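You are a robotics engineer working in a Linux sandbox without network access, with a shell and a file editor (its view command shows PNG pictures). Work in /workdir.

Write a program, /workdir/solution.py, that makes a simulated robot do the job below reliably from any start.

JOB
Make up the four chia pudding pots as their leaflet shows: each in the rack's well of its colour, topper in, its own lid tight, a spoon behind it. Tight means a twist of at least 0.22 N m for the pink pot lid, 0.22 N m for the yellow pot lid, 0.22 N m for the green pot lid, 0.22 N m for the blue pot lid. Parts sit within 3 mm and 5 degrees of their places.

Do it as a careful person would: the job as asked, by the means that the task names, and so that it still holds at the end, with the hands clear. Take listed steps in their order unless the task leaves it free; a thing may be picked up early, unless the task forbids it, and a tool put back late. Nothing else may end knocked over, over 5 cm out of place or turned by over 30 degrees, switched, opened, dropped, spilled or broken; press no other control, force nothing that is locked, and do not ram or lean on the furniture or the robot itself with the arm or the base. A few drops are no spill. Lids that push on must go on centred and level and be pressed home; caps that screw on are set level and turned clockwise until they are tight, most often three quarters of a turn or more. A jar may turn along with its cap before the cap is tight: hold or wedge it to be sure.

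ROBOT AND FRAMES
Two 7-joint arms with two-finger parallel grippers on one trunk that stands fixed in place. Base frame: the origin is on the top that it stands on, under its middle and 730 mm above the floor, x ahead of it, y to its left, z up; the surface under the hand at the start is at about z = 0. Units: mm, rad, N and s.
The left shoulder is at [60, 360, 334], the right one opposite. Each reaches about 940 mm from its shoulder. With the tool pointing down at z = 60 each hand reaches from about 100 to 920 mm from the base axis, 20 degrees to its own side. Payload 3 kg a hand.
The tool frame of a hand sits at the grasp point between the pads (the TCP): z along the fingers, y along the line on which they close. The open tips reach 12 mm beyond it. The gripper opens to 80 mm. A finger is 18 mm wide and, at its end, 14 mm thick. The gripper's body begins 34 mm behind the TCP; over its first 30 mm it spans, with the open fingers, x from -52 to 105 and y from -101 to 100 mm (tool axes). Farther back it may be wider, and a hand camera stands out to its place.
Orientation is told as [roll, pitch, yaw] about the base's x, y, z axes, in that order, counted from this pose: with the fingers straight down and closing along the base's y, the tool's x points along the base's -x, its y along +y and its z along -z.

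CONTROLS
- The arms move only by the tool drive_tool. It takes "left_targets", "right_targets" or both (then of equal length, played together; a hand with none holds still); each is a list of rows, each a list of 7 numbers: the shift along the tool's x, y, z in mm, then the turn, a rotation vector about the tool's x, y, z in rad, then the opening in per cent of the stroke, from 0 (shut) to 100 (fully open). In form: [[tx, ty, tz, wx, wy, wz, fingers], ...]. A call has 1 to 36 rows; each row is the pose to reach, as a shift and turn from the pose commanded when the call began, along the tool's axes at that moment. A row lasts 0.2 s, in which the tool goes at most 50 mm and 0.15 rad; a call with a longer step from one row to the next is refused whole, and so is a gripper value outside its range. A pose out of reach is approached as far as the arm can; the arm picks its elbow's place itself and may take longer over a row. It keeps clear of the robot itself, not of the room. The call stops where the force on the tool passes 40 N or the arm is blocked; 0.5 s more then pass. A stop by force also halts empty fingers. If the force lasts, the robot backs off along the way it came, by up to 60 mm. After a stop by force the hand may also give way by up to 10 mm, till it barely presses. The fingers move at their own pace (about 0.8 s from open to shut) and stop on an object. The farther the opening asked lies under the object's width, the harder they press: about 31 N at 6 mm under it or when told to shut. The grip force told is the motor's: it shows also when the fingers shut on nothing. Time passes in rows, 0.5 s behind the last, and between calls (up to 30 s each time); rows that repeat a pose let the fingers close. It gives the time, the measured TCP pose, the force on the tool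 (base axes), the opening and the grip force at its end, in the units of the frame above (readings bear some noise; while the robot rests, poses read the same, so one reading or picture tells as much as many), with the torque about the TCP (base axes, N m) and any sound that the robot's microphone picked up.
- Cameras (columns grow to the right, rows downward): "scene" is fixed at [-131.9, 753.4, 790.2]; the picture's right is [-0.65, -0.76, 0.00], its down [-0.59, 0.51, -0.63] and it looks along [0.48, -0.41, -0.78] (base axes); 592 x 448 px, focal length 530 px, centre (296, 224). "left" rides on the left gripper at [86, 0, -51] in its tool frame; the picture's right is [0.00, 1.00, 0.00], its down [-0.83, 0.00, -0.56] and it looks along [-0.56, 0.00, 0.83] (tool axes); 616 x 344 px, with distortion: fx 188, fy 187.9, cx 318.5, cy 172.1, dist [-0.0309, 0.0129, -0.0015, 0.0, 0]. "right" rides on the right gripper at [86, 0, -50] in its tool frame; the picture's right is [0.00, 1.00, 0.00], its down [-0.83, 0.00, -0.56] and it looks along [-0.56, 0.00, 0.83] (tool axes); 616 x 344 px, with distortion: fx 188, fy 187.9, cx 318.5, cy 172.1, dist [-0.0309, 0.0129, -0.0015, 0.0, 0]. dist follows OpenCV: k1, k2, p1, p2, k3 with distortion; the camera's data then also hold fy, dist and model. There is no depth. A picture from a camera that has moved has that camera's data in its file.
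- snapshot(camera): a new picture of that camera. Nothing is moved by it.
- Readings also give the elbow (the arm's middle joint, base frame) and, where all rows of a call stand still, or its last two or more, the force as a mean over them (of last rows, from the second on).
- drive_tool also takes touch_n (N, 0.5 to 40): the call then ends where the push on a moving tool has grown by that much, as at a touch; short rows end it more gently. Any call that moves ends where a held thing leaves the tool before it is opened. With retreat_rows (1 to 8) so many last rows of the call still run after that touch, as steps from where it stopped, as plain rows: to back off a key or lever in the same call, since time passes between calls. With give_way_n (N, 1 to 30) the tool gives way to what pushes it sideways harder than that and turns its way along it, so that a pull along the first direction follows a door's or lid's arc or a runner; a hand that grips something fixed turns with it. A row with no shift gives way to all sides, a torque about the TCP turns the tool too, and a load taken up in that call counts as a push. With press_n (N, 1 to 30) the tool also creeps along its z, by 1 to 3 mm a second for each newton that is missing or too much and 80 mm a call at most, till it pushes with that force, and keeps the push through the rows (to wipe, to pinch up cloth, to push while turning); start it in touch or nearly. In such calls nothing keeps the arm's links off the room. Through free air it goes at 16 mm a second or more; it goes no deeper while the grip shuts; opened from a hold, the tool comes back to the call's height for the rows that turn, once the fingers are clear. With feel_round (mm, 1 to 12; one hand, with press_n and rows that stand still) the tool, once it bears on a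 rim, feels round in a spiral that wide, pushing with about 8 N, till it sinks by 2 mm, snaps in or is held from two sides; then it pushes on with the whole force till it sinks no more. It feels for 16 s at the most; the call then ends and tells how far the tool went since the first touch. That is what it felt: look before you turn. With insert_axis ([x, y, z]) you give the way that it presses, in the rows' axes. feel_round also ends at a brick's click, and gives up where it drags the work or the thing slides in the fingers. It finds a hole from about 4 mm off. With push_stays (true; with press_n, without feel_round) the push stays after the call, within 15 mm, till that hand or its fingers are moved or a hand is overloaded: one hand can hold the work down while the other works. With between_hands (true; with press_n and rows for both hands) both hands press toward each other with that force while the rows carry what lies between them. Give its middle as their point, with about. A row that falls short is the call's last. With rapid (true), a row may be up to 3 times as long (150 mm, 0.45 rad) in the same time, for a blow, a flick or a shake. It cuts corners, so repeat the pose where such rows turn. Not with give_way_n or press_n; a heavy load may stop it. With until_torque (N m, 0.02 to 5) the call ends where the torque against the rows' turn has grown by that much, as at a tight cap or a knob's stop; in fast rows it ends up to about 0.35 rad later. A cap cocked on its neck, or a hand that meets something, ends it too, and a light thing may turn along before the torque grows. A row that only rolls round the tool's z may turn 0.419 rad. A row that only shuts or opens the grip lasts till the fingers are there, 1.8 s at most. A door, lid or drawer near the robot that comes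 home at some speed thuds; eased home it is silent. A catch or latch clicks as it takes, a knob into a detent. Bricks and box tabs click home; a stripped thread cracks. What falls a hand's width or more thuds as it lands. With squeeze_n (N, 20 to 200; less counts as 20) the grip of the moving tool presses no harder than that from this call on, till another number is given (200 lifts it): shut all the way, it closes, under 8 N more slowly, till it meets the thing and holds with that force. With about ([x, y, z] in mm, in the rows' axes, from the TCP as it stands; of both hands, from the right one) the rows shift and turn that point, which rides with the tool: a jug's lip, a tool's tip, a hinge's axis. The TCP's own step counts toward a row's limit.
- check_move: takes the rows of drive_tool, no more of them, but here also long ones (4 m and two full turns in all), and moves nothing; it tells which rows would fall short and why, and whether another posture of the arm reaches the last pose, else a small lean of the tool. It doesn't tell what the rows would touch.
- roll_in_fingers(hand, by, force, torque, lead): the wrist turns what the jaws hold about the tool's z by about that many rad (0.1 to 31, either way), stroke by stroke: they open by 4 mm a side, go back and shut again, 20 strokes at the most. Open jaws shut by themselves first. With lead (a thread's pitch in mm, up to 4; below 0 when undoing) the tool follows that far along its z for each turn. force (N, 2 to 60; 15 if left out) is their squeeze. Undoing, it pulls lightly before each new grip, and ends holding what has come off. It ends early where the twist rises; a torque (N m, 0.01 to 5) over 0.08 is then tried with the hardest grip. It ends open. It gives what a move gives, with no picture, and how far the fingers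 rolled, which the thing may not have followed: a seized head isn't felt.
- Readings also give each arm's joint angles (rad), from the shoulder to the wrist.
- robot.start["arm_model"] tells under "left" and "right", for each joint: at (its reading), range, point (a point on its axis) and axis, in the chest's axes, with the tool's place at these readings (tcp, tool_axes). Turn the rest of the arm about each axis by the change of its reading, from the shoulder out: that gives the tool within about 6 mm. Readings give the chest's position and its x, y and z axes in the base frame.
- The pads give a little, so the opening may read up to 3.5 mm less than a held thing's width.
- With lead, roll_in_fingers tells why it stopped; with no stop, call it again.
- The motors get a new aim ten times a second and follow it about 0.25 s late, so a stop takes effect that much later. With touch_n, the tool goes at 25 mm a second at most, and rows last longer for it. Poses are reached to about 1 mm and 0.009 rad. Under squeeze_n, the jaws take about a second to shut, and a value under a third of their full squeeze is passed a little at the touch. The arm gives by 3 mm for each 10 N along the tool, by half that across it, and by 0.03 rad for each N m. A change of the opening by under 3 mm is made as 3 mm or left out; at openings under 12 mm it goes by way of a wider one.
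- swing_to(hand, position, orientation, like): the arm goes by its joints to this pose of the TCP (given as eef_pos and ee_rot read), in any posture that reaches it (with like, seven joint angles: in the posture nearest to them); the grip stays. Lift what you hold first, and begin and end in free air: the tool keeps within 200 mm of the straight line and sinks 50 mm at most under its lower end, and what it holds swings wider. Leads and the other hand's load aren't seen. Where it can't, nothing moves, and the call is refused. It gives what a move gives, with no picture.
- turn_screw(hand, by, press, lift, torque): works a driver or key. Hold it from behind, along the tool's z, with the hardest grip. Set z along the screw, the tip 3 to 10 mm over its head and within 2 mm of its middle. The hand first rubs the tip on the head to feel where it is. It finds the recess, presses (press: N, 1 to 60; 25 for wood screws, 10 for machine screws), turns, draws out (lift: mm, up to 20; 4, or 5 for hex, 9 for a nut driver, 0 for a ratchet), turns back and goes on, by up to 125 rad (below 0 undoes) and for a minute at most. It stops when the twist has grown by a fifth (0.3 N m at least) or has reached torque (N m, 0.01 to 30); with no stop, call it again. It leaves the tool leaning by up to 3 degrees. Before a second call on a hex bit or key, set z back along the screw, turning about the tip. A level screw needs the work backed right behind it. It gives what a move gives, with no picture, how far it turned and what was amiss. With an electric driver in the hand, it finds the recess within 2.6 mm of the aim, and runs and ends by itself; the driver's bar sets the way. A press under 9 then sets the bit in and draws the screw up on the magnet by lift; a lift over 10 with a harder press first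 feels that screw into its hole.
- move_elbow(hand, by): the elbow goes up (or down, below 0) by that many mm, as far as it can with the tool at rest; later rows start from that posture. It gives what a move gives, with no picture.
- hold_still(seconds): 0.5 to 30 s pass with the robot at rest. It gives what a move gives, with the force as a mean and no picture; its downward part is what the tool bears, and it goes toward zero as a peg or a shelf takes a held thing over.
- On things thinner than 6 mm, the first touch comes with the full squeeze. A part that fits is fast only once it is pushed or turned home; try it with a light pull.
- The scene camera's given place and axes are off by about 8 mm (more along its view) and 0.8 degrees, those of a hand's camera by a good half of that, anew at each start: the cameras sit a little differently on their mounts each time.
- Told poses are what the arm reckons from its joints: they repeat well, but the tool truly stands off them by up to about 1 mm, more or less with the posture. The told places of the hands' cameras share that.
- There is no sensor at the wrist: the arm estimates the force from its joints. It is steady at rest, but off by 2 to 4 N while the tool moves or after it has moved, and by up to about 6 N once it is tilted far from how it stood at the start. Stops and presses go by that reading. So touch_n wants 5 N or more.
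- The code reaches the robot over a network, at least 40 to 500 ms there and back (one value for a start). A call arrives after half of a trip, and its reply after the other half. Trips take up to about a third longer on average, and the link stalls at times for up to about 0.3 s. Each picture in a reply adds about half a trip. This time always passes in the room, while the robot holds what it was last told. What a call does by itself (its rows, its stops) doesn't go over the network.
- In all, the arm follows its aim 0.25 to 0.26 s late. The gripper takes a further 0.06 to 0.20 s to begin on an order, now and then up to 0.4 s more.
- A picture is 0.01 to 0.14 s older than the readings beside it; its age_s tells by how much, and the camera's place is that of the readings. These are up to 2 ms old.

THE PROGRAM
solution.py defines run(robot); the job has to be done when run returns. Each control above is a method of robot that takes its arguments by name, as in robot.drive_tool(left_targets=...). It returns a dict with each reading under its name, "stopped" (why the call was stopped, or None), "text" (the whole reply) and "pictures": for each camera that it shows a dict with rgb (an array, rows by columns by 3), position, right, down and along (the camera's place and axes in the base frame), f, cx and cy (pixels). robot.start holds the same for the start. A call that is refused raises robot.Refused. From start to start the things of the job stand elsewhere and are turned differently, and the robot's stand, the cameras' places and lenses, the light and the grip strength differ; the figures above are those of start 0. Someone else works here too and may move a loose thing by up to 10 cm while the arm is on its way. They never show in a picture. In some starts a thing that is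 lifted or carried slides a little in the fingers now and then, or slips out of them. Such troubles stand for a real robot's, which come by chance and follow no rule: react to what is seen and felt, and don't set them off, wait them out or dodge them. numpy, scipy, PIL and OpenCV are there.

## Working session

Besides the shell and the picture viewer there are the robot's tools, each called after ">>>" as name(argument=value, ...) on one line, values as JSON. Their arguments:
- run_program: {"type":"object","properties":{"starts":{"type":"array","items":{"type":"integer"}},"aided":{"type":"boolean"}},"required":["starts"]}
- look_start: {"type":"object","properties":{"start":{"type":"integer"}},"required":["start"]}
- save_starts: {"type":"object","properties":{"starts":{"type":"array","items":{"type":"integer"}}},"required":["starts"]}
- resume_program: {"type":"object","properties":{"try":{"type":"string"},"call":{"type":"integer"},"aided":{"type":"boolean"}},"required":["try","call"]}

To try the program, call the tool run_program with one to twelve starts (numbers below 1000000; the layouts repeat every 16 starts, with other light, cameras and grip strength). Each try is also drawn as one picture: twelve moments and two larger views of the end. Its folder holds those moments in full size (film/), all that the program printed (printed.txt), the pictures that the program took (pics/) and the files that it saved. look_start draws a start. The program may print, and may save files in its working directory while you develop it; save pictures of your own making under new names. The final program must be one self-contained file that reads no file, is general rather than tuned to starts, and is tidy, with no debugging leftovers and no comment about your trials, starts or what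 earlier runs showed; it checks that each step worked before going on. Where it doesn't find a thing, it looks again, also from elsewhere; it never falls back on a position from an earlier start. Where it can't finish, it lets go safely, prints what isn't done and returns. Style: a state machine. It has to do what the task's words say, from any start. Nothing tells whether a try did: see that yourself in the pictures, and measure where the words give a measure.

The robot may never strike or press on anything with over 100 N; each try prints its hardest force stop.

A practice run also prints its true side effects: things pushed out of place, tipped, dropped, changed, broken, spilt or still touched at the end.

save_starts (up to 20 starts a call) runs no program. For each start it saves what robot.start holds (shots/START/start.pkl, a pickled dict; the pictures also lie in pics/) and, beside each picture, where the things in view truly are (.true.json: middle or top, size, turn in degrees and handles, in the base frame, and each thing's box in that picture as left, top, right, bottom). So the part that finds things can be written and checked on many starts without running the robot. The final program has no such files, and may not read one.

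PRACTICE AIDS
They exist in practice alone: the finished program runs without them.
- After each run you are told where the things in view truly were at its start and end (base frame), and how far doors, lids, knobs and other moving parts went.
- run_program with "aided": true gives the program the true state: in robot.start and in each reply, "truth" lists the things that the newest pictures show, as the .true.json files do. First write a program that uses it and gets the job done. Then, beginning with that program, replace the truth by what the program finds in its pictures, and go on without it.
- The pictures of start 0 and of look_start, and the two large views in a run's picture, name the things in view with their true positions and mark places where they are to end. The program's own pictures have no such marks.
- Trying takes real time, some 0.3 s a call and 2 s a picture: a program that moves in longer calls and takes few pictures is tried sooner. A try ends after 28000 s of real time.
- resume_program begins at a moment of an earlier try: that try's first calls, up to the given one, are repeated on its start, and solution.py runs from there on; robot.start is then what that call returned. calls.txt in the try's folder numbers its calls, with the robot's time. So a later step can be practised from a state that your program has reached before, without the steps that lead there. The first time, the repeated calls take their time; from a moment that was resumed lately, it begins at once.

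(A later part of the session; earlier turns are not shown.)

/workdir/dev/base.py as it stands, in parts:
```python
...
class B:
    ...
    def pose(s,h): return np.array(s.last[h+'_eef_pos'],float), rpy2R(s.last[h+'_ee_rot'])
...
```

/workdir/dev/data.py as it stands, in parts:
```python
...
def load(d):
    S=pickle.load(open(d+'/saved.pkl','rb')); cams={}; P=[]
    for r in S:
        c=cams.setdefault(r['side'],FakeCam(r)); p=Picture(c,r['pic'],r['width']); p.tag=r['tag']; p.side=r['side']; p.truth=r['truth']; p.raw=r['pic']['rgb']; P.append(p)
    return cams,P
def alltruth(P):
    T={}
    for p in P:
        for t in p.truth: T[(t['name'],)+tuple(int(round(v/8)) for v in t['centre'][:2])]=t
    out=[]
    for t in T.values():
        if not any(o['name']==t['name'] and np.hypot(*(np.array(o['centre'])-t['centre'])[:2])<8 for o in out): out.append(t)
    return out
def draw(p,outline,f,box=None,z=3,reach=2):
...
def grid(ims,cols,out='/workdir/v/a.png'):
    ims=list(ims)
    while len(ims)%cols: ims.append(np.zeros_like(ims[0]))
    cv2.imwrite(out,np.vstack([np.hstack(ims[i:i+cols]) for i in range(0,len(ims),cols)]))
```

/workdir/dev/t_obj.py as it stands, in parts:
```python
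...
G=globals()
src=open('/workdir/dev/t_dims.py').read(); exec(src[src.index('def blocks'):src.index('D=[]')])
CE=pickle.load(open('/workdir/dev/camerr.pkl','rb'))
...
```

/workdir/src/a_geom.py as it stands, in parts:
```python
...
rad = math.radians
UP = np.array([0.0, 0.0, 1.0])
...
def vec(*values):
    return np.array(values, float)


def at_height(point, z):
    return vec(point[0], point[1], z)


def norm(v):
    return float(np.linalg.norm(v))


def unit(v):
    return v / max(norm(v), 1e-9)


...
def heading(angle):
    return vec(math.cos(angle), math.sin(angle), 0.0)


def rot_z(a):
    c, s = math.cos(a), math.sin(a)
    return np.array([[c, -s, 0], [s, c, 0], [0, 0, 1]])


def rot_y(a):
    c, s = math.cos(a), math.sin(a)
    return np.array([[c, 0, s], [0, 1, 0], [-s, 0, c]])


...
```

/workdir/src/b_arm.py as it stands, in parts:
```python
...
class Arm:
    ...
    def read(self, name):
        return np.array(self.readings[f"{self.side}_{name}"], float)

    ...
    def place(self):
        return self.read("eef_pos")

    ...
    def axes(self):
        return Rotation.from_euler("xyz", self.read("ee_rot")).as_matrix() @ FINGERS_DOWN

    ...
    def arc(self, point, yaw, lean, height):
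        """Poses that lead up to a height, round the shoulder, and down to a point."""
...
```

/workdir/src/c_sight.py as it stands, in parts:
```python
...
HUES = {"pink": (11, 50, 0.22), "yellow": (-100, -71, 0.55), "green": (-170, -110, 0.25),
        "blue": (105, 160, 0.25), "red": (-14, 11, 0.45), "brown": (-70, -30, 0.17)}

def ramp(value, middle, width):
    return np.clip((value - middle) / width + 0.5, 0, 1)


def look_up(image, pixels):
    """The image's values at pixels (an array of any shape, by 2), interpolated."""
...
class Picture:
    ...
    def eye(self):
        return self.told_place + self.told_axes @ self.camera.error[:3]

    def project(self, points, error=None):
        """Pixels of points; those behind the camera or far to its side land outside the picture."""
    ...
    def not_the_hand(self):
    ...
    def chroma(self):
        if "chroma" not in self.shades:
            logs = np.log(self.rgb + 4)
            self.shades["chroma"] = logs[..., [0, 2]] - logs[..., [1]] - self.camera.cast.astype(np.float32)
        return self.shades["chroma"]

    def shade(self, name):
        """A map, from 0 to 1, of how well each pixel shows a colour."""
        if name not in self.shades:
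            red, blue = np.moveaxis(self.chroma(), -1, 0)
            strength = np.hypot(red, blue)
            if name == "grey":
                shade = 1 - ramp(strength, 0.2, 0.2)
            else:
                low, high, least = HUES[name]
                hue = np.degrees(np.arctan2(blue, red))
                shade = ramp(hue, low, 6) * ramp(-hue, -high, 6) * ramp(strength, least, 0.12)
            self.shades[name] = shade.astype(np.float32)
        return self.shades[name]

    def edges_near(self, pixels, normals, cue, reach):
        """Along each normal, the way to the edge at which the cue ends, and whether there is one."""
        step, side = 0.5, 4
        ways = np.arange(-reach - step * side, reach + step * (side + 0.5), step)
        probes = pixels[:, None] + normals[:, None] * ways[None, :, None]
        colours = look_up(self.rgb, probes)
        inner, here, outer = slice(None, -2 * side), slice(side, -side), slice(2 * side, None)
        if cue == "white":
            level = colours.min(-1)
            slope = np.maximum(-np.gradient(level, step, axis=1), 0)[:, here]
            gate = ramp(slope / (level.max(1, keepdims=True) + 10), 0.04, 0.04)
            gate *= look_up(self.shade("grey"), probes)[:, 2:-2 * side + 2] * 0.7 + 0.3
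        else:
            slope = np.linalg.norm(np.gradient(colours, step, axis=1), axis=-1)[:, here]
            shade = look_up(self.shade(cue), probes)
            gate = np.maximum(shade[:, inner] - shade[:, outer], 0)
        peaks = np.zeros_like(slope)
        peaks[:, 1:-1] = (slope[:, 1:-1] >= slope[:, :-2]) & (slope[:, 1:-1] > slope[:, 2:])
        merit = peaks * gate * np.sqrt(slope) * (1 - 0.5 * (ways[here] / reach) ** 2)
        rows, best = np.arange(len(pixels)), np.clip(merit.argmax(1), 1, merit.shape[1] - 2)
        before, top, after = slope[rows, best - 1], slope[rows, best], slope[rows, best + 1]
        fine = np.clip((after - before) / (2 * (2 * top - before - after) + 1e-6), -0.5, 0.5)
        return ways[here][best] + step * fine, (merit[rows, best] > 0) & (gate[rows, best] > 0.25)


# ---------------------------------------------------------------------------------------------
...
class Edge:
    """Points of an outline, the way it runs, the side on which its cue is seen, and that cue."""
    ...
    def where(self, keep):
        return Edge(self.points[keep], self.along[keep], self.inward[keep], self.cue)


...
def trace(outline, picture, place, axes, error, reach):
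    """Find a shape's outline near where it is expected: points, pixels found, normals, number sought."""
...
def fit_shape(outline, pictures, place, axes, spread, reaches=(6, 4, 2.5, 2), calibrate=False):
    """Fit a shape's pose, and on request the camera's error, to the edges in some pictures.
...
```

```bash
cd /workdir; cat > src/d_shapes.py <<'EOF'
# ---------------------------------------------------------------------------------------------
# The things of the job. A shape's origin is the middle of its foot.
# ---------------------------------------------------------------------------------------------

COLOURS = ("pink", "yellow", "green", "blue")
TOPPING = {"pink": "strawberry", "yellow": "granola", "green": "strawberry", "blue": "granola"}

RACK_DEPTH, RACK_LENGTH, DECK_TOP, RAIL_TOP, RAIL_FRONT = 102.0, 340.0, 20.0, 40.0, 31.0
WELL_X, WELL_PITCH, WELL_RADIUS, WELL_FLOOR = -15.0, 86.0, 27.2, 5.2
HOLE_X, HOLE_RADIUS = 41.0, 4.1
POT_RADIUS, POT_HEIGHT, BAND_FOOT, BAND_TOP = 27.1, 78.0, 29.3, 51.4
TOPPER_RADIUS, TOPPER_HEIGHT, TOPPER_RIM = 26.0, 25.5, 25.2
LID_RADIUS, LID_HEIGHT, LID_TOP_RADIUS, LID_WINDOW = 29.45, 27.5, 28.65, 21.65
COMB_DEPTH, COMB_LENGTH, COMB_FLOOR, RIDGE_TOP, RIDGE_WIDTH = 72.0, 180.0, 4.0, 20.0, 7.0
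SPOON_LENGTH, HANDLE_RADIUS, BOWL_LENGTH, BOWL_WIDTH = 119.0, 3.5, 36.0, 23.0
SPOON_PITCH, SPOON_FOOT, SPOON_REST = 46.0, -43.5, 19.5


def spokes(count):
    angles = (np.arange(count) + 0.5) * math.tau / count
    return np.stack([np.cos(angles), np.sin(angles), np.zeros(count)], -1)


def circle(centre, radius, inward, cue, count=72):
    """A level circle whose cue lies 'inside', 'outside', 'above' or 'below' it."""
    out = spokes(count)
    sides = {"inside": -out, "outside": out, "above": out * 0 + UP, "below": out * 0 - UP}
    return Edge(centre + radius * out, np.cross(UP, out), sides[inward], cue)


def segment(start, end, inward, cue, spacing=3.0):
    count = max(2, int(norm(end - start) / spacing))
    points = start + np.linspace(0.06, 0.94, count)[:, None] * (end - start)
    return Edge(points, np.tile(unit(end - start), (count, 1)), np.tile(inward, (count, 1)), cue)


def facing(edge, eye):
    """For a circle about the z axis: the cosine at which the wall under each point faces the eye."""
    sight = (eye - edge.points)[:, :2]
    out = edge.points[:, :2] / np.linalg.norm(edge.points[:, :2], axis=1, keepdims=True)
    return (sight * out).sum(1) / np.linalg.norm(sight, axis=1)


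def flanks(radius, foot, top, eye, cue):
    """The two lines that bound a cylinder about the z axis, as the eye sees it."""
    away = norm(eye[:2])
    if away < radius + 0.25 * abs(eye[2] - top):
        return []
    outs = [heading(math.atan2(eye[1], eye[0]) + side * math.acos(radius / away)) for side in (-1, 1)]
    return [segment(radius * out + foot * UP, radius * out + top * UP, -out, cue, 1.5) for out in outs]


def block_outline(front, back, half_length, top, eye, cue, sides):
    """A block's outline against the table: the foot of each side in view, else its top edge."""
    edges = []
    walls = {"f": (vec(front, -half_length, 0), vec(front, half_length, 0), vec(-1, 0, 0)),
             "b": (vec(back, -half_length, 0), vec(back, half_length, 0), vec(1, 0, 0)),
             "l": (vec(front, half_length, 0), vec(back, half_length, 0), vec(0, 1, 0)),
             "r": (vec(front, -half_length, 0), vec(back, -half_length, 0), vec(0, -1, 0))}
    for start, end, out in (walls[side] for side in sides):
        beyond = (eye - start) @ out / max(eye[2], 1)
        if beyond > 0.25:
            edges.append(segment(start, end, UP, cue, 4))
        elif beyond < -0.02:
            edges.append(segment(start + top * UP, end + top * UP, -out, cue, 4))
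    return edges


def from_rectangle(x, y, depth, length):
    return np.maximum(np.abs(x) - depth / 2, np.abs(y) - length / 2)


@dataclass
class Block:
    """Room that is taken, from the table up to a top: a rectangle, grown by a radius."""
    place: np.ndarray
    top: float
    radius: float = 0.0
    half: tuple = (0.0, 0.0)
    yaw: float = 0.0

    def distance(self, points):
        over = np.abs((points - self.place) @ rot_z(self.yaw)[:, :2]) - self.half
        beside = np.linalg.norm(np.maximum(over, 0), axis=-1) + np.minimum(over.max(-1), 0) - self.radius
        above = points[..., 2] - self.top
        return np.hypot(np.maximum(beside, 0), np.maximum(above, 0)) + np.minimum(np.maximum(beside, above), 0)


class Shape:
    """A thing with a pose.

    outline(eye) gives its edges as seen from a point in its own frame. template(x, y) gives, for
    the coarse search, (cue, height, distance outside the area that shows the cue at that height).
    """
    turns = (0.0,)
    spread = vec(4, 4, 0, 0, 0, 0)

    def __init__(self, name):
        self.name, self.place, self.axes = name, np.zeros(3), np.eye(3)

    @property
    def yaw(self):
        return math.atan2(self.axes[1, 0], self.axes[0, 0])

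    def point(self, local):
        return self.place + local @ self.axes.T

    def take(self, fit):
        self.place, self.axes = fit.place, fit.axes


class Part(Shape):
    """A thing to be put in place. Round ones are described by a radius and a height."""
    radius = height = 0.0

    def __init__(self, name, kind):
        super().__init__(name)
        self.kind = kind

    def body(self):
        """Points on its surface, in its own frame."""
        return np.vstack([self.radius * spokes(20) + z * UP for z in (0, self.height / 2, self.height)])

    def blocks(self):
        return [Block(self.place, self.place[2] + self.height, self.radius)]


class Pot(Part):
    radius, height, width = POT_RADIUS, POT_HEIGHT, 53.5

    def outline(self, eye):
        arcs = [circle(BAND_FOOT * UP, POT_RADIUS, "above", self.kind, 96),
                circle(BAND_TOP * UP, POT_RADIUS, "below", self.kind, 96)]
        return [arc.where(facing(arc, eye) > 0.25) for arc in arcs]

    def template(self, x, y):
        outside = np.hypot(x, y) - POT_RADIUS
        return [(self.kind, BAND_FOOT, outside), (self.kind, BAND_TOP, -outside)]


class Topper(Part):
    radius, height, width = TOPPER_RADIUS, TOPPER_HEIGHT, 50.5

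    def outline(self, eye):
        return [circle(TOPPER_HEIGHT * UP, TOPPER_RIM, "inside", "ridge")]

    def template(self, x, y):
        return [("light", TOPPER_HEIGHT, np.abs(np.hypot(x, y) - TOPPER_RIM) - 2)]


class Lid(Part):
    radius, height, width = LID_RADIUS, LID_HEIGHT, 58.4

    def outline(self, eye):
        foot = circle(0 * UP, LID_RADIUS, "above", self.kind)
        top = circle(LID_HEIGHT * UP, LID_TOP_RADIUS, "inside", self.kind)
        return [foot.where(facing(foot, eye) > 0.15), top.where(facing(top, eye) < -0.1),
                circle(LID_HEIGHT * UP, LID_WINDOW, "outside", self.kind, 48),
                *flanks(LID_RADIUS, 0, LID_HEIGHT - 2, eye, self.kind)]

    def template(self, x, y):
        r = np.hypot(x, y)
        return [(self.kind, 0.0, r - LID_RADIUS), (self.kind, LID_HEIGHT, r - LID_TOP_RADIUS),
                (self.kind, LID_HEIGHT, LID_WINDOW - r)]


class Spoon(Part):
    """Its z runs from the handle's end to the bowl, and its hollow faces its -x."""
    radius, height, width = BOWL_WIDTH / 2, SPOON_LENGTH, 6.9

    def outline(self, eye):
        bowl = spokes(40)
        out = np.stack([0 * bowl[:, 0], bowl[:, 1], bowl[:, 0]], -1)
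        size = vec(0, BOWL_WIDTH, BOWL_LENGTH) / 2
        rim = Edge((SPOON_LENGTH - size[2]) * UP + out * size, np.cross(vec(1, 0, 0), out) * size / 15, -out, "any")
        end = circle(0 * UP, HANDLE_RADIUS, "above", "any", 24)
        return [*flanks(HANDLE_RADIUS, 2, SPOON_LENGTH - BOWL_LENGTH - 4, eye, "any"), rim.where(bowl[:, 0] > -0.8),
                end.where(facing(end, eye) * np.sign(eye[2]) > 0.6)]

    def body(self):
        return np.array([(0, y, z) for z in np.linspace(0, SPOON_LENGTH, 13) for y in (-4, 4)])

    def blocks(self):
        return [Block(point, point[2] + 4, self.radius if z > SPOON_LENGTH - BOWL_LENGTH else HANDLE_RADIUS)
                for z in np.linspace(4, SPOON_LENGTH - 8, 8) for point in [self.point(z * UP)]]


class Rack(Shape):
    """Its x points from the wells to the spoons' rail, its y to the pink end."""
    turns = np.radians(np.arange(-30, 31, 3))
    spread = vec(8, 8, 0, 0, 0, 0.03)

    def __init__(self):
        super().__init__("rack")
        self.filled = set()

    @staticmethod
    def well(colour):
        return vec(WELL_X, WELL_PITCH * (1.5 - COLOURS.index(colour)), WELL_FLOOR)

    def hole(self, colour):
        return vec(HOLE_X, self.well(colour)[1], RAIL_TOP)

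    def outline(self, eye):
        edges = block_outline(-RACK_DEPTH / 2, RAIL_FRONT, RACK_LENGTH / 2, DECK_TOP, eye, "white", "flr")
        edges += block_outline(RAIL_FRONT, RACK_DEPTH / 2, RACK_LENGTH / 2, RAIL_TOP, eye, "white", "blr")
        edges += [circle(self.hole(colour), HOLE_RADIUS, "outside", "white", 16) for colour in COLOURS]
        for colour in (c for c in COLOURS if c not in self.filled):
            middle = self.well(colour)
            for z, other in ((DECK_TOP, WELL_FLOOR), (WELL_FLOOR, DECK_TOP)):
                ring = circle(at_height(middle, z), WELL_RADIUS, "inside", colour, 48)
                passing = ring.points + (eye - ring.points) * (other - z) / (eye[2] - z)
                edges.append(ring.where(np.linalg.norm((passing - middle)[:, :2], axis=1) < WELL_RADIUS - 1.5))
        return edges

    def template(self, x, y):
        parts = [("grey", DECK_TOP, from_rectangle(x, y, RACK_DEPTH, RACK_LENGTH))]
        for colour in COLOURS:
            z = WELL_FLOOR + BAND_FOOT if colour in self.filled else (WELL_FLOOR + DECK_TOP) / 2
            parts.append((colour, z, np.hypot(x - WELL_X, y - self.well(colour)[1]) - WELL_RADIUS + 2))
        return parts

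    def blocks(self):
        rail = (RACK_DEPTH / 2 - RAIL_FRONT) / 2
        return [Block(self.place, DECK_TOP, 0, (RACK_DEPTH / 2, RACK_LENGTH / 2), self.yaw),
                Block(self.point(vec(RAIL_FRONT + rail, 0, 0)), RAIL_TOP, 0, (rail, RACK_LENGTH / 2), self.yaw)]


class Comb(Shape):
    """The spoons lie across its two ridges, their bowls toward its x."""
    turns = np.radians(np.arange(-45, 46, 3))
    spread = vec(6, 6, 0, 0, 0, 0.05)

    def __init__(self):
        super().__init__("spoon comb")

    def outline(self, eye):
        half = COMB_DEPTH / 2
        return (block_outline(-half, half, COMB_LENGTH / 2, RIDGE_TOP, eye, "slate", "fb")
                + block_outline(RIDGE_WIDTH - half, half - RIDGE_WIDTH, COMB_LENGTH / 2, COMB_FLOOR, eye, "slate", "lr"))

    def template(self, x, y):
        handles = np.abs(np.abs(np.abs(y) - SPOON_PITCH) - SPOON_PITCH / 2) - HANDLE_RADIUS
        return [("slate", RIDGE_TOP / 2, from_rectangle(x, y, COMB_DEPTH, COMB_LENGTH)),
                ("brown", SPOON_REST, np.where(np.abs(x) < COMB_DEPTH / 2, handles, np.inf))]

    def slot(self, index):
        """The pose of a spoon that lies in one of the four slots."""
        return self.point(vec(SPOON_FOOT, SPOON_PITCH * (1.5 - index), SPOON_REST)), self.axes @ rot_y(math.pi / 2)

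    def blocks(self):
        return [Block(self.point(vec(side * (COMB_DEPTH - RIDGE_WIDTH) / 2, 0, 0)), RIDGE_TOP, 0,
                      (RIDGE_WIDTH / 2, COMB_LENGTH / 2), self.yaw) for side in (-1, 1)]


EOF
python3 - <<'EOF'
s=open('/workdir/src/c_sight.py').read()
s=s.replace('''"blue": (105, 160, 0.25), "red": (-14, 11, 0.45), "brown": (-70, -30, 0.17)}''','''"blue": (105, 160, 0.25), "red": (-14, 11, 0.45), "brown": (-70, -30, 0.17)}''')
s=s.replace('''            if name == "grey":
                shade = 1 - ramp(strength, 0.2, 0.2)
''','''            if name == "grey":
                shade = 1 - ramp(strength, 0.2, 0.2)
            elif name == "slate":
                shade = ramp(blue - red, -0.05, 0.4) * ramp(-strength, -0.45, 0.2)
            elif name == "light":
                shade = np.log(self.rgb.min(-1) + 4) / math.log(260)
''')
old=s[s.index('        if cue == "white":'):s.index('        peaks = np.zeros_like')]
new='''        if cue == "white":
            level = colours.min(-1)
            slope = np.maximum(-np.gradient(level, step, axis=1), 0)[:, here]
            gate = ramp(slope / (level.max(1, keepdims=True) + 10), 0.04, 0.04)
            gate *= look_up(self.shade("grey"), probes)[:, 2:-2 * side + 2] * 0.7 + 0.3
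        elif cue == "ridge":
            level = colours.min(-1)
            slope = np.maximum(level[:, here] - (level[:, inner] + level[:, outer]) / 2, 0)
            gate = ramp((level[:, here] - np.maximum(level[:, inner], level[:, outer])) / (level[:, here] + 10), 0.02, 0.08)
            gate *= look_up(self.shade("grey"), probes)[:, here] * 0.7 + 0.3
        else:
            slope = np.linalg.norm(np.gradient(colours, step, axis=1), axis=-1)[:, here]
            if cue == "any":
                gate = ramp(slope / (colours.max((1, 2))[:, None] + 10), 0.05, 0.05)
            else:
                shade = look_up(self.shade(cue), probes)
                gate = np.maximum(shade[:, inner] - shade[:, outer], 0)
'''
s=s.replace(old,new)
s=s.rstrip('\n')+'''


def search(shape, pictures, centre, half_size, z=0.0, count=4):
    """The poses, best first, in which a shape's template matches the pictures seen as plans."""
    cell, band, rim = 2.0, 5.0, 190.0 if len(shape.turns) > 1 else 40.0
    xs, ys = (np.arange(-half - rim, half + rim + 1, cell) + middle for half, middle in zip(half_size, centre))
    ground = np.stack([*np.meshgrid(xs, ys, indexing="ij"), np.full((len(xs), len(ys)), z)], -1)
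    around = np.stack(np.meshgrid(*[np.arange(-rim, rim + 1, cell)] * 2, indexing="ij"), -1)
    plans, scores = {}, []
    for turn in shape.turns:
        score = 0
        for cue, height, outside in shape.template(*np.moveaxis(around @ rot_z(turn)[:2, :2], -1, 0)):
            if (cue, height) not in plans:
                plans[cue, height] = mean_plan(pictures, cue, ground + height * UP)
            inner, outer = (outside < 0) & (outside > -band), (outside >= 0) & (outside < band)
            score += cv2.filter2D(plans[cue, height], -1, inner / inner.sum() - outer / outer.sum())
        scores.append(score)
    skip = int(rim / cell)
    scores, ground = np.array(scores)[:, skip:-skip, skip:-skip], ground[skip:-skip, skip:-skip]
    best = scores.max(0)
    peaks = np.argwhere((best == ndimage.maximum_filter(best, 15)) & (best > 0.01))
    peaks = sorted(map(tuple, peaks), key=lambda peak: -best[peak])[:count]
    return [(ground[i, j], rot_z(shape.turns[scores[:, i, j].argmax()])) for i, j in peaks]


def mean_plan(pictures, cue, points):
    """A cue's mean at level points over the pictures that show them, the nearer counting more."""
    total = weights = 0
    for picture in pictures:
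        pixels = picture.project(points)
        weight = look_up(picture.clear, pixels) * (300 / np.linalg.norm(points - picture.eye, axis=-1)) ** 2
        total, weights = total + weight * look_up(picture.shade(cue), pixels), weights + weight
    return (total / (weights + 1e-6)).astype(np.float32)


'''
open('/workdir/src/c_sight.py','w').write(s)
EOF
cat > dev/t_find.py <<'EOF'
exec(open('/workdir/dev/data.py').read())
import time
CE=pickle.load(open('/workdir/dev/camerr.pkl','rb'))
ims=[]
for d in sorted(glob.glob('runs/016_*')):
    cams,P=load(d); T=alltruth(P); t0=time.time()
    sv=[p for p in P if p.tag=='survey']
    rack=Rack(); rk=[t for t in T if 'rack' in t['name']][0]
    c=search(rack,sv,(330,200),(200,350),count=2)
    print(d[-4:],'rack',[(np.round(p-at_height(rk['centre'],0))[:2],round(math.degrees(math.atan2(a[1,0],a[0,0])))) for p,a in c],'%.1f'%(time.time()-t0))
    rack.place=at_height(rk['centre'],0); rack.axes=rot_z(rad(rk['yaw']+90))
    for s in cams:
        cams[s].error=CE[(d,'FakeCam',s)]
        pts=rack.point(np.array([(x,y,RAIL_TOP) for x in (37,41,45) for y in np.r_[-110:-60:5,-25:26:5,60:110:5]]))
        cams[s].cast=np.median(np.vstack([look_up(p.chroma(),p.project(pts))[look_up(p.clear,p.project(pts))>.9] for p in P if p.side==s]),0)
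    for p in P: p.shades.clear(); p.clear=p.not_the_hand()
    for sh,key,n in [(Pot('',c),c+' pudding',3) for c in COLOURS]+[(Lid('',c),c+' pot lid',3) for c in COLOURS]+[(Topper('',''),'topper',8),(Comb(),'spoon',2)]:
        t0=time.time(); out=''
        for pl,ax in search(sh,P,(330,200),(300,550),count=n):
            f=fit_shape(sh.outline,P,pl,ax,sh.spread,(4,3,2))
            e=min([norm((f.place-t['centre'])[:2]) for t in T if key in t['name']]+[999])
            out+=' | %.1f s%.2f n%d'%(e,f.support,f.count) if e<5 else ' | X s%.2f n%d'%(f.support,f.count)
            if key=='spoon' and f.support>.4: ims.append(draw(min(P,key=lambda p:norm(p.eye-f.place)),sh.outline,f,None,300))
        if len(sys.argv)>1 or d[-4:] in('1001','1035') or key in('topper','spoon'): print('  ',key[:10].ljust(10),out,'%.1fs'%(time.time()-t0))
grid(ims[:8],4)
EOF
python3 dev/t_find.py
```

```text
1001 rack [(array([ 1., -4.]), 0), (array([-47.,   0.]), -21)] 2.5
   pink puddi  | 0.9 s0.63 n340 | X s0.16 n66 | X s0.22 n144 0.9s
   yellow pud  | 0.4 s0.80 n382 | X s0.08 n48 | X s0.22 n142 0.9s
   green pudd  | 0.5 s0.70 n252 | X s0.14 n47 | X s0.16 n67 1.1s
   blue puddi  | X s0.20 n68 | 0.7 s0.55 n339 | X s0.17 n107 1.0s
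   pink pot l  | 0.6 s0.57 n480 | X s0.10 n128 | X s0.07 n58 1.0s
   yellow pot  | 0.4 s0.85 n1019 | X s0.07 n107 | X s0.08 n78 1.0s
   green pot   | 0.5 s0.71 n506 | X s0.08 n105 | X s0.05 n40 0.9s
   blue pot l  | X s0.61 n400 | X s0.08 n110 | X s0.06 n68 1.4s
   topper      | 0.8 s0.91 n570 | 0.7 s0.81 n410 | 0.6 s0.79 n279 | 0.8 s0.79 n288 | X s0.58 n237 | X s0.27 n64 | X s0.38 n124 | X s0.20 n128 1.2s
   spoon       | X s0.49 n377 | X s0.22 n183 5.3s
1018 rack [(array([ 1., -2.]), 0), (array([-47.,  -6.]), 21)] 4.1
   topper      | 0.3 s0.60 n346 | 1.0 s0.72 n300 | 1.1 s0.66 n293 | 1.4 s0.70 n300 | X s0.46 n155 | X s0.16 n36 | X s0.23 n69 | X s0.20 n121 0.8s
   spoon       | 1.3 s0.29 n219 | X s0.13 n104 3.1s
1035 rack [(array([-1., -2.]), 0), (array([-47.,   0.]), -21)] 2.8
   pink puddi  | 0.8 s0.63 n315 | X s0.16 n71 | X s0.17 n114 1.0s
   yellow pud  | 0.4 s0.64 n356 | X s0.08 n42 | X s0.16 n95 1.0s
   green pudd  | 1.0 s0.58 n347 | X s0.18 n82 | X s0.19 n121 1.0s
   blue puddi  | 1.1 s0.61 n368 | X s0.19 n82 | X s0.16 n109 0.9s
   pink pot l  | 1.1 s0.66 n569 | X s0.10 n123 | X s0.03 n31 1.0s
   yellow pot  | 0.2 s0.79 n833 | X s0.07 n77 | X s0.08 n116 1.0s
   green pot   | 1.0 s0.64 n620 | X s0.08 n112 | X s0.05 n59 1.0s
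   blue pot l  | X s0.60 n558 | X s0.08 n109 | X s0.06 n75 1.0s
   topper      | 0.7 s0.77 n502 | 1.0 s0.82 n431 | 0.9 s0.88 n517 | 1.1 s0.74 n479 | X s0.63 n263 | X s0.53 n268 | X s0.52 n223 | X s0.22 n151 0.8s
   spoon       | X s0.38 n340 | X s0.19 n170 2.7s
1052 rack [(array([0., 1.]), 0), (array([-42.,   1.]), 18)] 2.1
   topper      | 0.9 s0.77 n498 | 0.8 s0.90 n504 | 1.7 s0.63 n335 | 3.0 s0.66 n254 | X s0.47 n176 | X s0.24 n176 | X s0.18 n123 | X s0.19 n123 0.8s
   spoon       | X s0.34 n305 | X s0.15 n127 2.8s
1069 rack [(array([-2., -3.]), 0), (array([-42.,  -5.]), 18)] 2.7
   topper      | 1.0 s0.83 n468 | 0.4 s0.80 n453 | 2.4 s0.68 n297 | 2.3 s0.67 n242 | X s0.40 n162 | X s0.21 n123 | X s0.23 n143 | X s0.26 n160 0.8s
   spoon       | X s0.41 n307 | X s0.17 n141 2.9s
1086 rack [(array([-3.,  0.]), 0), (array([-49.,   2.]), -21)] 2.2
   topper      | 1.2 s0.67 n287 | 1.4 s0.78 n457 | 1.1 s0.75 n315 | 0.9 s0.79 n347 | X s0.23 n54 | X s0.21 n85 | X s0.27 n160 | X s0.24 n155 0.9s
   spoon       | X s0.38 n291 | X s0.24 n165 2.6s
1103 rack [(array([ 2., -4.]), 0), (array([ 42., -14.]), -18)] 2.3
   topper      | 0.8 s0.75 n488 | 0.4 s0.72 n413 | 1.7 s0.85 n279 | X s0.45 n178 | 0.3 s0.72 n342 | X s0.45 n245 | X s0.19 n135 | X s0.21 n139 0.9s
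   spoon       | X s0.36 n285 | X s0.23 n198 3.0s
1111 rack [(array([-9., -6.]), 0), (array([ 37., -20.]), -21)] 2.6
   topper      | 0.6 s0.86 n410 | 0.0 s0.76 n490 | 1.1 s0.76 n318 | 1.4 s0.70 n220 | X s0.33 n191 | X s0.52 n198 | X s0.22 n159 | X s0.23 n164 0.6s
   spoon       | X s0.45 n395 | X s0.25 n202 2.2s
```

```bash
cd /workdir; cat >> dev/data.py <<'EOF'
def ready(d):
    cams,P=load(d); T=alltruth(P); rack=Rack(); rk=[t for t in T if 'rack' in t['name']][0]
    rack.place=at_height(rk['centre'],0); rack.axes=rot_z(rad(rk['yaw']+90))
    for s in cams:
        ps=[p for p in P if p.side==s]
        f=fit_shape(rack.outline,ps,rack.place,rack.axes,rack.spread,(10,8,6,4,3,2,2),True); cams[s].error=f.camera_error
        pts=rack.point(np.array([(x,y,RAIL_TOP) for x in (37,41,45) for y in np.r_[-110:-60:5,-25:26:5,60:110:5]]))
        cams[s].cast=np.median(np.vstack([look_up(p.chroma(),p.project(pts))[look_up(p.clear,p.project(pts))>.9] for p in ps]),0)
    for p in P: p.shades.clear(); p.clear=p.not_the_hand()
    return P,T,rack
EOF
cat > dev/t_comb.py <<'EOF'
exec(open('/workdir/dev/data.py').read())
ims=[]
for d in sorted(glob.glob('runs/016_*'))[:4]:
    P,T,rack=ready(d); sh=Comb()
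    pl,ax=search(sh,P,rack.point(vec(130,0,0)),(100,100),count=1)[0]
    f=fit_shape(sh.outline,P,pl,ax,sh.spread,(4,3,2)); sh.take(f)
    p=min(P,key=lambda p:norm(p.eye-f.place))
    ims.append(draw(p,sh.outline,f,None,400))
    print(d[-4:],np.round(np.median(look_up(p.chroma(),p.project(sh.point(np.array([(x,0,4.) for x in range(-20,20)])))),0),2))
    for i in range(4):
        sp=Spoon('',''); pl,ax=sh.slot(i)
        g=fit_shape(sp.outline,P,pl,ax,vec(3,3,0,0,0,.03),(3,2))
        c=g.place+g.axes[:,2]*59.5; t=min([t for t in T if 'bamboo' in t['name']],key=lambda t:norm(c-t['centre']))
        print('   ',np.round(g.place-pl,1),np.round(c-t['centre'],1),round(g.support,2))
        if i==1: ims.append(draw(p,sp.outline,g,None,400))
grid(ims,4)
EOF
python3 dev/t_comb.py
```

```text
1001 [-0.05  0.07]
    [2.7 0.9 0. ] [ 1.6 -0.3 -0.5] 0.67
    [2.1 0.1 0. ] [ 1.1 -0.5 -0.5] 0.72
    [ 2.3 -0.   0. ] [ 1.2 -0.7 -0.5] 0.7
    [2.7 0.1 0. ] [ 1.7 -0.8 -0.5] 0.82
1018 [-0.04  0.06]
    [1.4 0.1 0. ] [ 1.8  1.4 -0.5] 0.53
    [1.3 0.7 0. ] [ 0.9  1.7 -0.5] 0.5
    [ 0.9 -0.1  0. ] [ 0.7  1.4 -0.5] 0.43
    [ 0.8 -0.8  0. ] [ 0.8  0.9 -0.5] 0.41
1035 [-0.05  0.07]
    [1.8 0.  0. ] [ 1.9  0.1 -0.5] 0.66
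    [ 2.2 -0.2  0. ] [ 1.8  0.1 -0.5] 0.7
    [ 2.1 -0.4  0. ] [ 1.3 -0.2 -0.5] 0.74
    [ 2.3 -0.8  0. ] [ 2.1 -0.4 -0.5] 0.73
1052 [-0.01  0.03]
    [ 0.3 -1.6  0. ] [ 0.7 -0.6 -0.5] 0.77
    [ 1.2 -1.7  0. ] [ 0.9 -0.7 -0.5] 0.71
    [ 1.8 -2.   0. ] [ 0.7 -0.8 -0.5] 0.68
    [ 2.8 -1.7  0. ] [ 1.  -0.6 -0.5] 0.71
```

View /workdir/v/a.png

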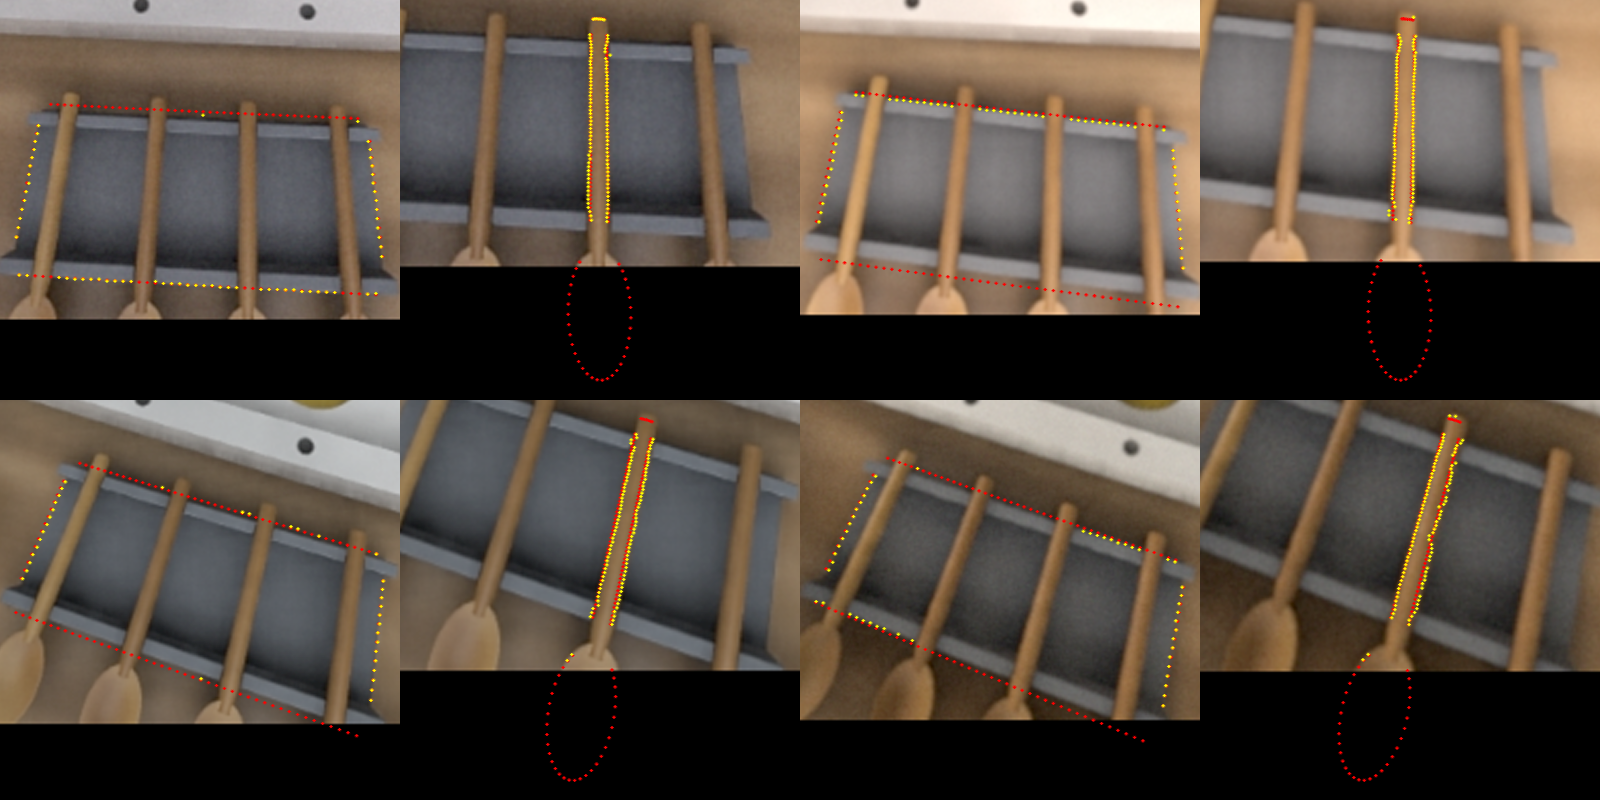

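```bash
cd /workdir; python3 - <<'EOF'
s=open('src/d_shapes.py').read()
s=s.replace("COMB_DEPTH, COMB_LENGTH, COMB_FLOOR, RIDGE_TOP, RIDGE_WIDTH = 72.0, 180.0, 4.0, 20.0, 7.0","COMB_LENGTH, COMB_FLOOR, RIDGE_X, RIDGE_TOP, RIDGE_WIDTH = 180.0, 4.0, 30.0, 20.0, 6.0")
a=s.index("    def outline(self, eye):\n        half = COMB_DEPTH"); b=s.index("    def slot")
s=s[:a]+'''    @staticmethod
    def from_handles(y):
        return np.abs(np.abs(np.abs(y) - SPOON_PITCH) - SPOON_PITCH / 2) - HANDLE_RADIUS

    def outline(self, eye):
        edges = block_outline(RIDGE_WIDTH - RIDGE_X, RIDGE_X - RIDGE_WIDTH, COMB_LENGTH / 2, COMB_FLOOR, eye, "slate", "lr")
        for middle in (-RIDGE_X, RIDGE_X):
            for side in (-1, 1):
                x = middle + side * RIDGE_WIDTH / 2
                edge = segment(vec(x, -COMB_LENGTH / 2, RIDGE_TOP), vec(x, COMB_LENGTH / 2, RIDGE_TOP), vec(-side, 0, 0), "white")
                edges.append(edge.where(self.from_handles(edge.points[:, 1]) > 5))
        return edges

    def template(self, x, y):
        return [("slate", RIDGE_TOP / 2, from_rectangle(x, y, 2 * RIDGE_X + RIDGE_WIDTH, COMB_LENGTH)),
                ("brown", SPOON_REST, np.where(np.abs(x) < RIDGE_X, self.from_handles(y), np.inf))]

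'''+s[b:]
s=s.replace("side * (COMB_DEPTH - RIDGE_WIDTH) / 2","side * RIDGE_X")
open('src/d_shapes.py','w').write(s)
EOF
cat > dev/t_comb2.py <<'EOF'
exec(open('/workdir/dev/data.py').read())
from scipy.spatial import cKDTree
G=globals()
src=open('/workdir/dev/t_dims.py').read(); exec(src[src.index('def blocks'):src.index('D=[]')])
D=[]
for d in sorted(glob.glob('runs/016_*')):
    P,T,rack=ready(d); sh=Comb()
    sh.place,sh.axes=search(sh,P,rack.point(vec(130,0,0)),(60,60),count=1)[0]
    D.append((sh,[p for p in P if norm(p.eye-sh.place)<330],T))
def calib(items,dims,free):
  for it in range(3):
    H=np.zeros((len(dims),)*2); g=np.zeros(len(dims)); R=[]; S=[]; ims=[]
    for sh,ps,sp in items:
        f=fit_shape(sh.outline,ps,sh.place,sh.axes,sp,(3,2,2)); sh.take(f); S.append(f.support)
        B=[blocks(sh.outline,p,f,dims) for p in ps]; B=[b for b in B if b]
        r=np.concatenate([b[0] for b in B]); Jd=np.vstack([b[1] for b in B]); Jl=np.vstack([b[2][:,free] for b in B]); R.append(r)
        w=1/(1+(r/.4)**2); A=(Jl.T*w)@Jl+1e-3*np.eye(len(free)); Bm=(Jl.T*w)@Jd
        H+=(Jd.T*w)@Jd-Bm.T@np.linalg.solve(A,Bm); g+=(Jd.T*w)@r-Bm.T@np.linalg.solve(A,(Jl.T*w)@r)
        ims.append(draw(max(ps,key=lambda p:len(trace(sh.outline,p,sh.place,sh.axes,p.camera.error,2)[0])),sh.outline,f,None,360))
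    st=-np.linalg.solve(H+np.eye(len(dims)),g)
    for k,s in zip(dims,st): G[k]+=s
    print(np.median(np.abs(np.concatenate(R))).round(3),np.percentile(S,[0,50]).round(2),{k:float(round(G[k],2)) for k in dims})
  return ims
i1=calib([(sh,ps,sh.spread) for sh,ps,T in D],['COMB_LENGTH','COMB_FLOOR','RIDGE_X','RIDGE_TOP','RIDGE_WIDTH'],[0,1,5])
items=[]
for sh,ps,T in D:
    o=[]
    for i in range(4):
        sp=Spoon('',''); sp.place,sp.axes=sh.slot(i); items.append((sp,ps,vec(3,3,0,0,0,.03)))
    print(np.round([sh.axes.T@(t['centre']-sh.place) for t in T if 'bamboo' in t['name']],1)[:,:2].tolist())
i2=calib(items,['SPOON_LENGTH','HANDLE_RADIUS','BOWL_LENGTH','BOWL_WIDTH'],[0,1,5])
print(np.round([D[k//4][0].axes.T@(sp.place-D[k//4][0].slot(k%4)[0]) for k,(sp,_,_) in enumerate(items)],1)[:,0])
grid(i1[:4]+i2[1::4][:4],4)
EOF
python3 dev/t_comb2.py
```

```text
0.614 [0.5  0.58] {'COMB_LENGTH': 180.01, 'COMB_FLOOR': 3.79, 'RIDGE_X': 30.31, 'RIDGE_TOP': 20.0, 'RIDGE_WIDTH': 6.01}
0.508 [0.44 0.67] {'COMB_LENGTH': 180.02, 'COMB_FLOOR': 3.63, 'RIDGE_X': 30.49, 'RIDGE_TOP': 19.99, 'RIDGE_WIDTH': 6.0}
0.459 [0.52 0.75] {'COMB_LENGTH': 180.05, 'COMB_FLOOR': 3.42, 'RIDGE_X': 30.61, 'RIDGE_TOP': 20.03, 'RIDGE_WIDTH': 5.98}
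[[15.1, 69.8], [15.3, 23.8], [15.4, -22.2], [15.6, -68.2]]
[[16.4, 67.7], [17.2, 21.7], [17.0, -24.4], [16.8, -70.5]]
[[15.5, 68.5], [15.8, 22.5], [16.0, -23.5], [15.2, -69.5]]
[[16.3, 68.7], [16.3, 22.7], [16.2, -23.3], [16.1, -69.3]]
[[15.2, 69.2], [15.2, 23.2], [15.1, -22.8], [15.1, -68.8]]
[[17.0, 67.9], [17.2, 21.9], [17.3, -24.1], [16.5, -70.1]]
[[16.1, 67.5], [16.5, 21.4], [15.9, -24.9], [16.3, -71.0]]
[[16.3, 68.9], [16.8, 22.8], [16.4, -23.3], [16.9, -69.3]]
0.494 [0.41 0.71] {'SPOON_LENGTH': 119.39, 'HANDLE_RADIUS': 3.5, 'BOWL_LENGTH': 36.31, 'BOWL_WIDTH': 23.65}
0.481 [0.43 0.72] {'SPOON_LENGTH': 119.63, 'HANDLE_RADIUS': 3.49, 'BOWL_LENGTH': 36.57, 'BOWL_WIDTH': 24.12}
0.474 [0.45 0.74] {'SPOON_LENGTH': 119.8, 'HANDLE_RADIUS': 3.49, 'BOWL_LENGTH': 36.77, 'BOWL_WIDTH': 24.44}
[ 1.4  1.8  1.6  1.7  1.9  0.4  1.9  1.5  2.1  2.2  2.3  2.6  1.   1.4
  1.2  1.1  2.4  2.4  2.5  2.2  2.3  1.   1.9  2.1  2.8  0.2 -0.1  0.6
  2.6  2.6  2.9  2.1]
```

View /workdir/v/a.png

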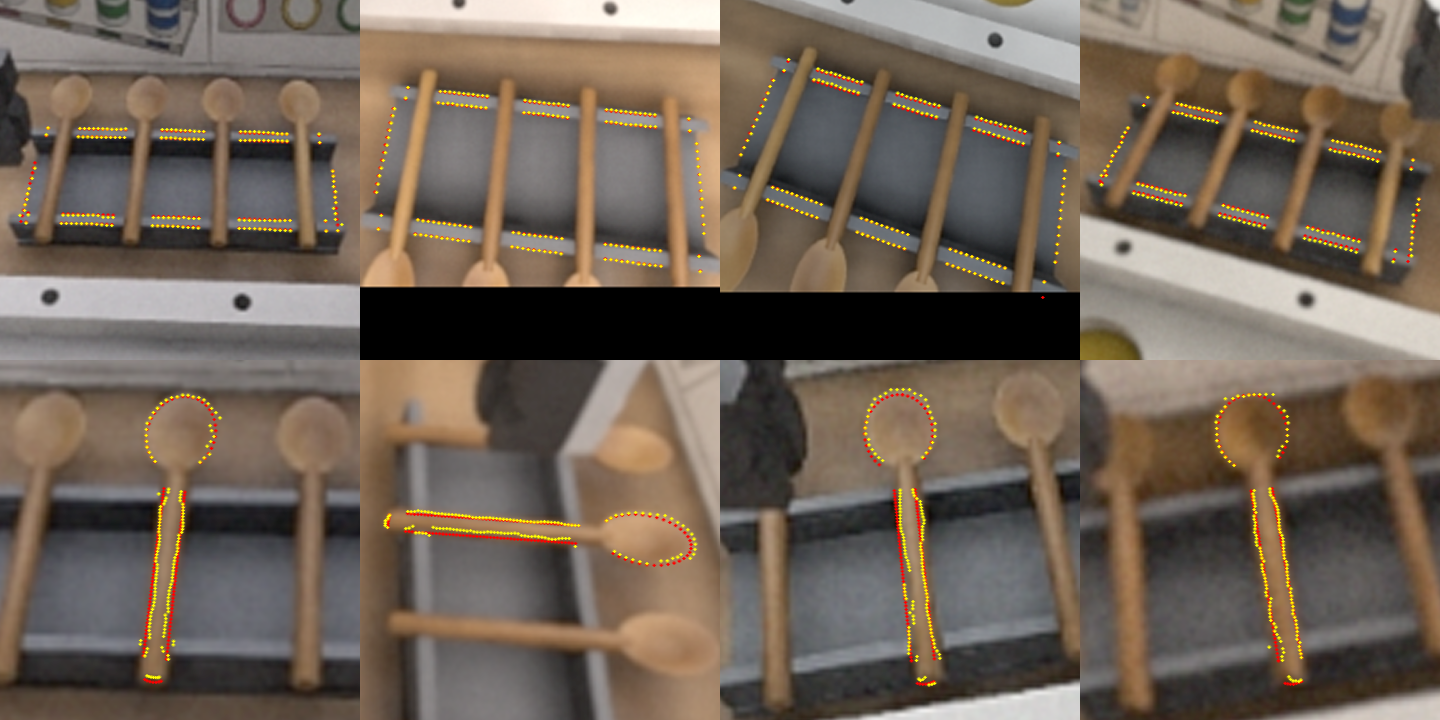

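```bash
cd /workdir; cat exp/e4.py | head -60; sed -n 1,80p exp/e3.py
```

```text
def park(a):
    b=a.outward*rad(45)
    a.travel(at_height(a.shoulder+300*heading(b),400),b,0,380)
def run(robot):
    L,R=Arm(robot,'left'),Arm(robot,'right')
    for a,o,ys in ((R,L,(-130,130)),(L,R,(520,260))):
        park(o)
        for y in ys:
            a.travel(vec(390,y,340),0,rad(34),340); r=snap(a,'survey')
        rack=vec(*[t for t in r['truth'] if 'rack' in t['name']][0]['centre'])
        best=[]
        for sw in (-90,0,90):
            cands=[]
            for dy in range(-130,131,20):
                for lean in (10,20,30):
                    p=at_height(rack,170)+vec(20,dy,0); yaw=a.bearing(p)+rad(sw-a.outward*25); ax=attitude(yaw,rad(lean))
                    cands.append((min(a.margin(p,ax),25)-abs(dy)*.1-lean*.1,p,yaw,rad(lean)))
            m,p,yaw,lean=max(cands,key=lambda c:c[0])
            a.travel(p,yaw,lean,170); snap(a,'calib'); say(a,'',p)
        a.line(a.place+100*UP)
    dump()
def run(robot):
    R,L=Arm(robot,'left'),Arm(robot,'right')
    R.opening=0
    L.travel(L.shoulder*[1,1,0]+400*heading(rad(20))+400*UP,rad(20),0,380)
    ax=R.axes; p=R.place
    R.line(p-5*UP,ax,2,touch_n=5); say(R); snap(R,'in')
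    print(truth(R,'spoon'))
    R.set_opening(34); say(R); snap(R,'rel'); print([t for t in truth(R,'spoon') if t['centre'][2]>30])
    p=R.place
    R.line(p-45*ax[:,2],ax); say(R); snap(R,'back')
    R.line(R.place+110*UP,ax); say(R); snap(R,'back')
    hole=vec(364,292.3,40)
    t=[t for t in truth(R,'spoon') if t['centre'][2]>30]; print(t)
    top=t[0]['centre'][2]+59.5
    R.opening=22
    R.travel(at_height(hole,top+40),rad(-90),rad(0),220); say(R); snap(R,'above')
    L.travel(vec(300,120,170),math.pi/2,-rad(35),250); say(L); snap(L,'side')
    g=at_height(hole,top-12)
    R.line(g+25*UP); R.line(g,None,8,touch_n=6); say(R,'',g); snap(R,'around'); snap(L,'side')
    R.set_opening(0); say(R); snap(R,'held'); snap(L,'side')
    print([t for t in truth(R,'spoon') if t['centre'][2]>30])
    p=R.place
    for k in range(1,5):
        R.follow([(p,attitude(rad(-90+45*k-45+j*7.5))) for j in range(1,7)]); say(R,'',p)
    snap(R,'turned'); snap(L,'side')
    print([t for t in truth(R,'spoon') if t['centre'][2]>30])
    R.line(R.place-10*UP,None,2,touch_n=7); say(R)
    print([t for t in truth(R,'spoon') if t['centre'][2]>30])
    R.set_opening(22); R.line(R.place+50*UP); snap(R,'done'); snap(L,'side')
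    print([t for t in truth(R,'spoon') if t['centre'][2]>30])
    dump()
```

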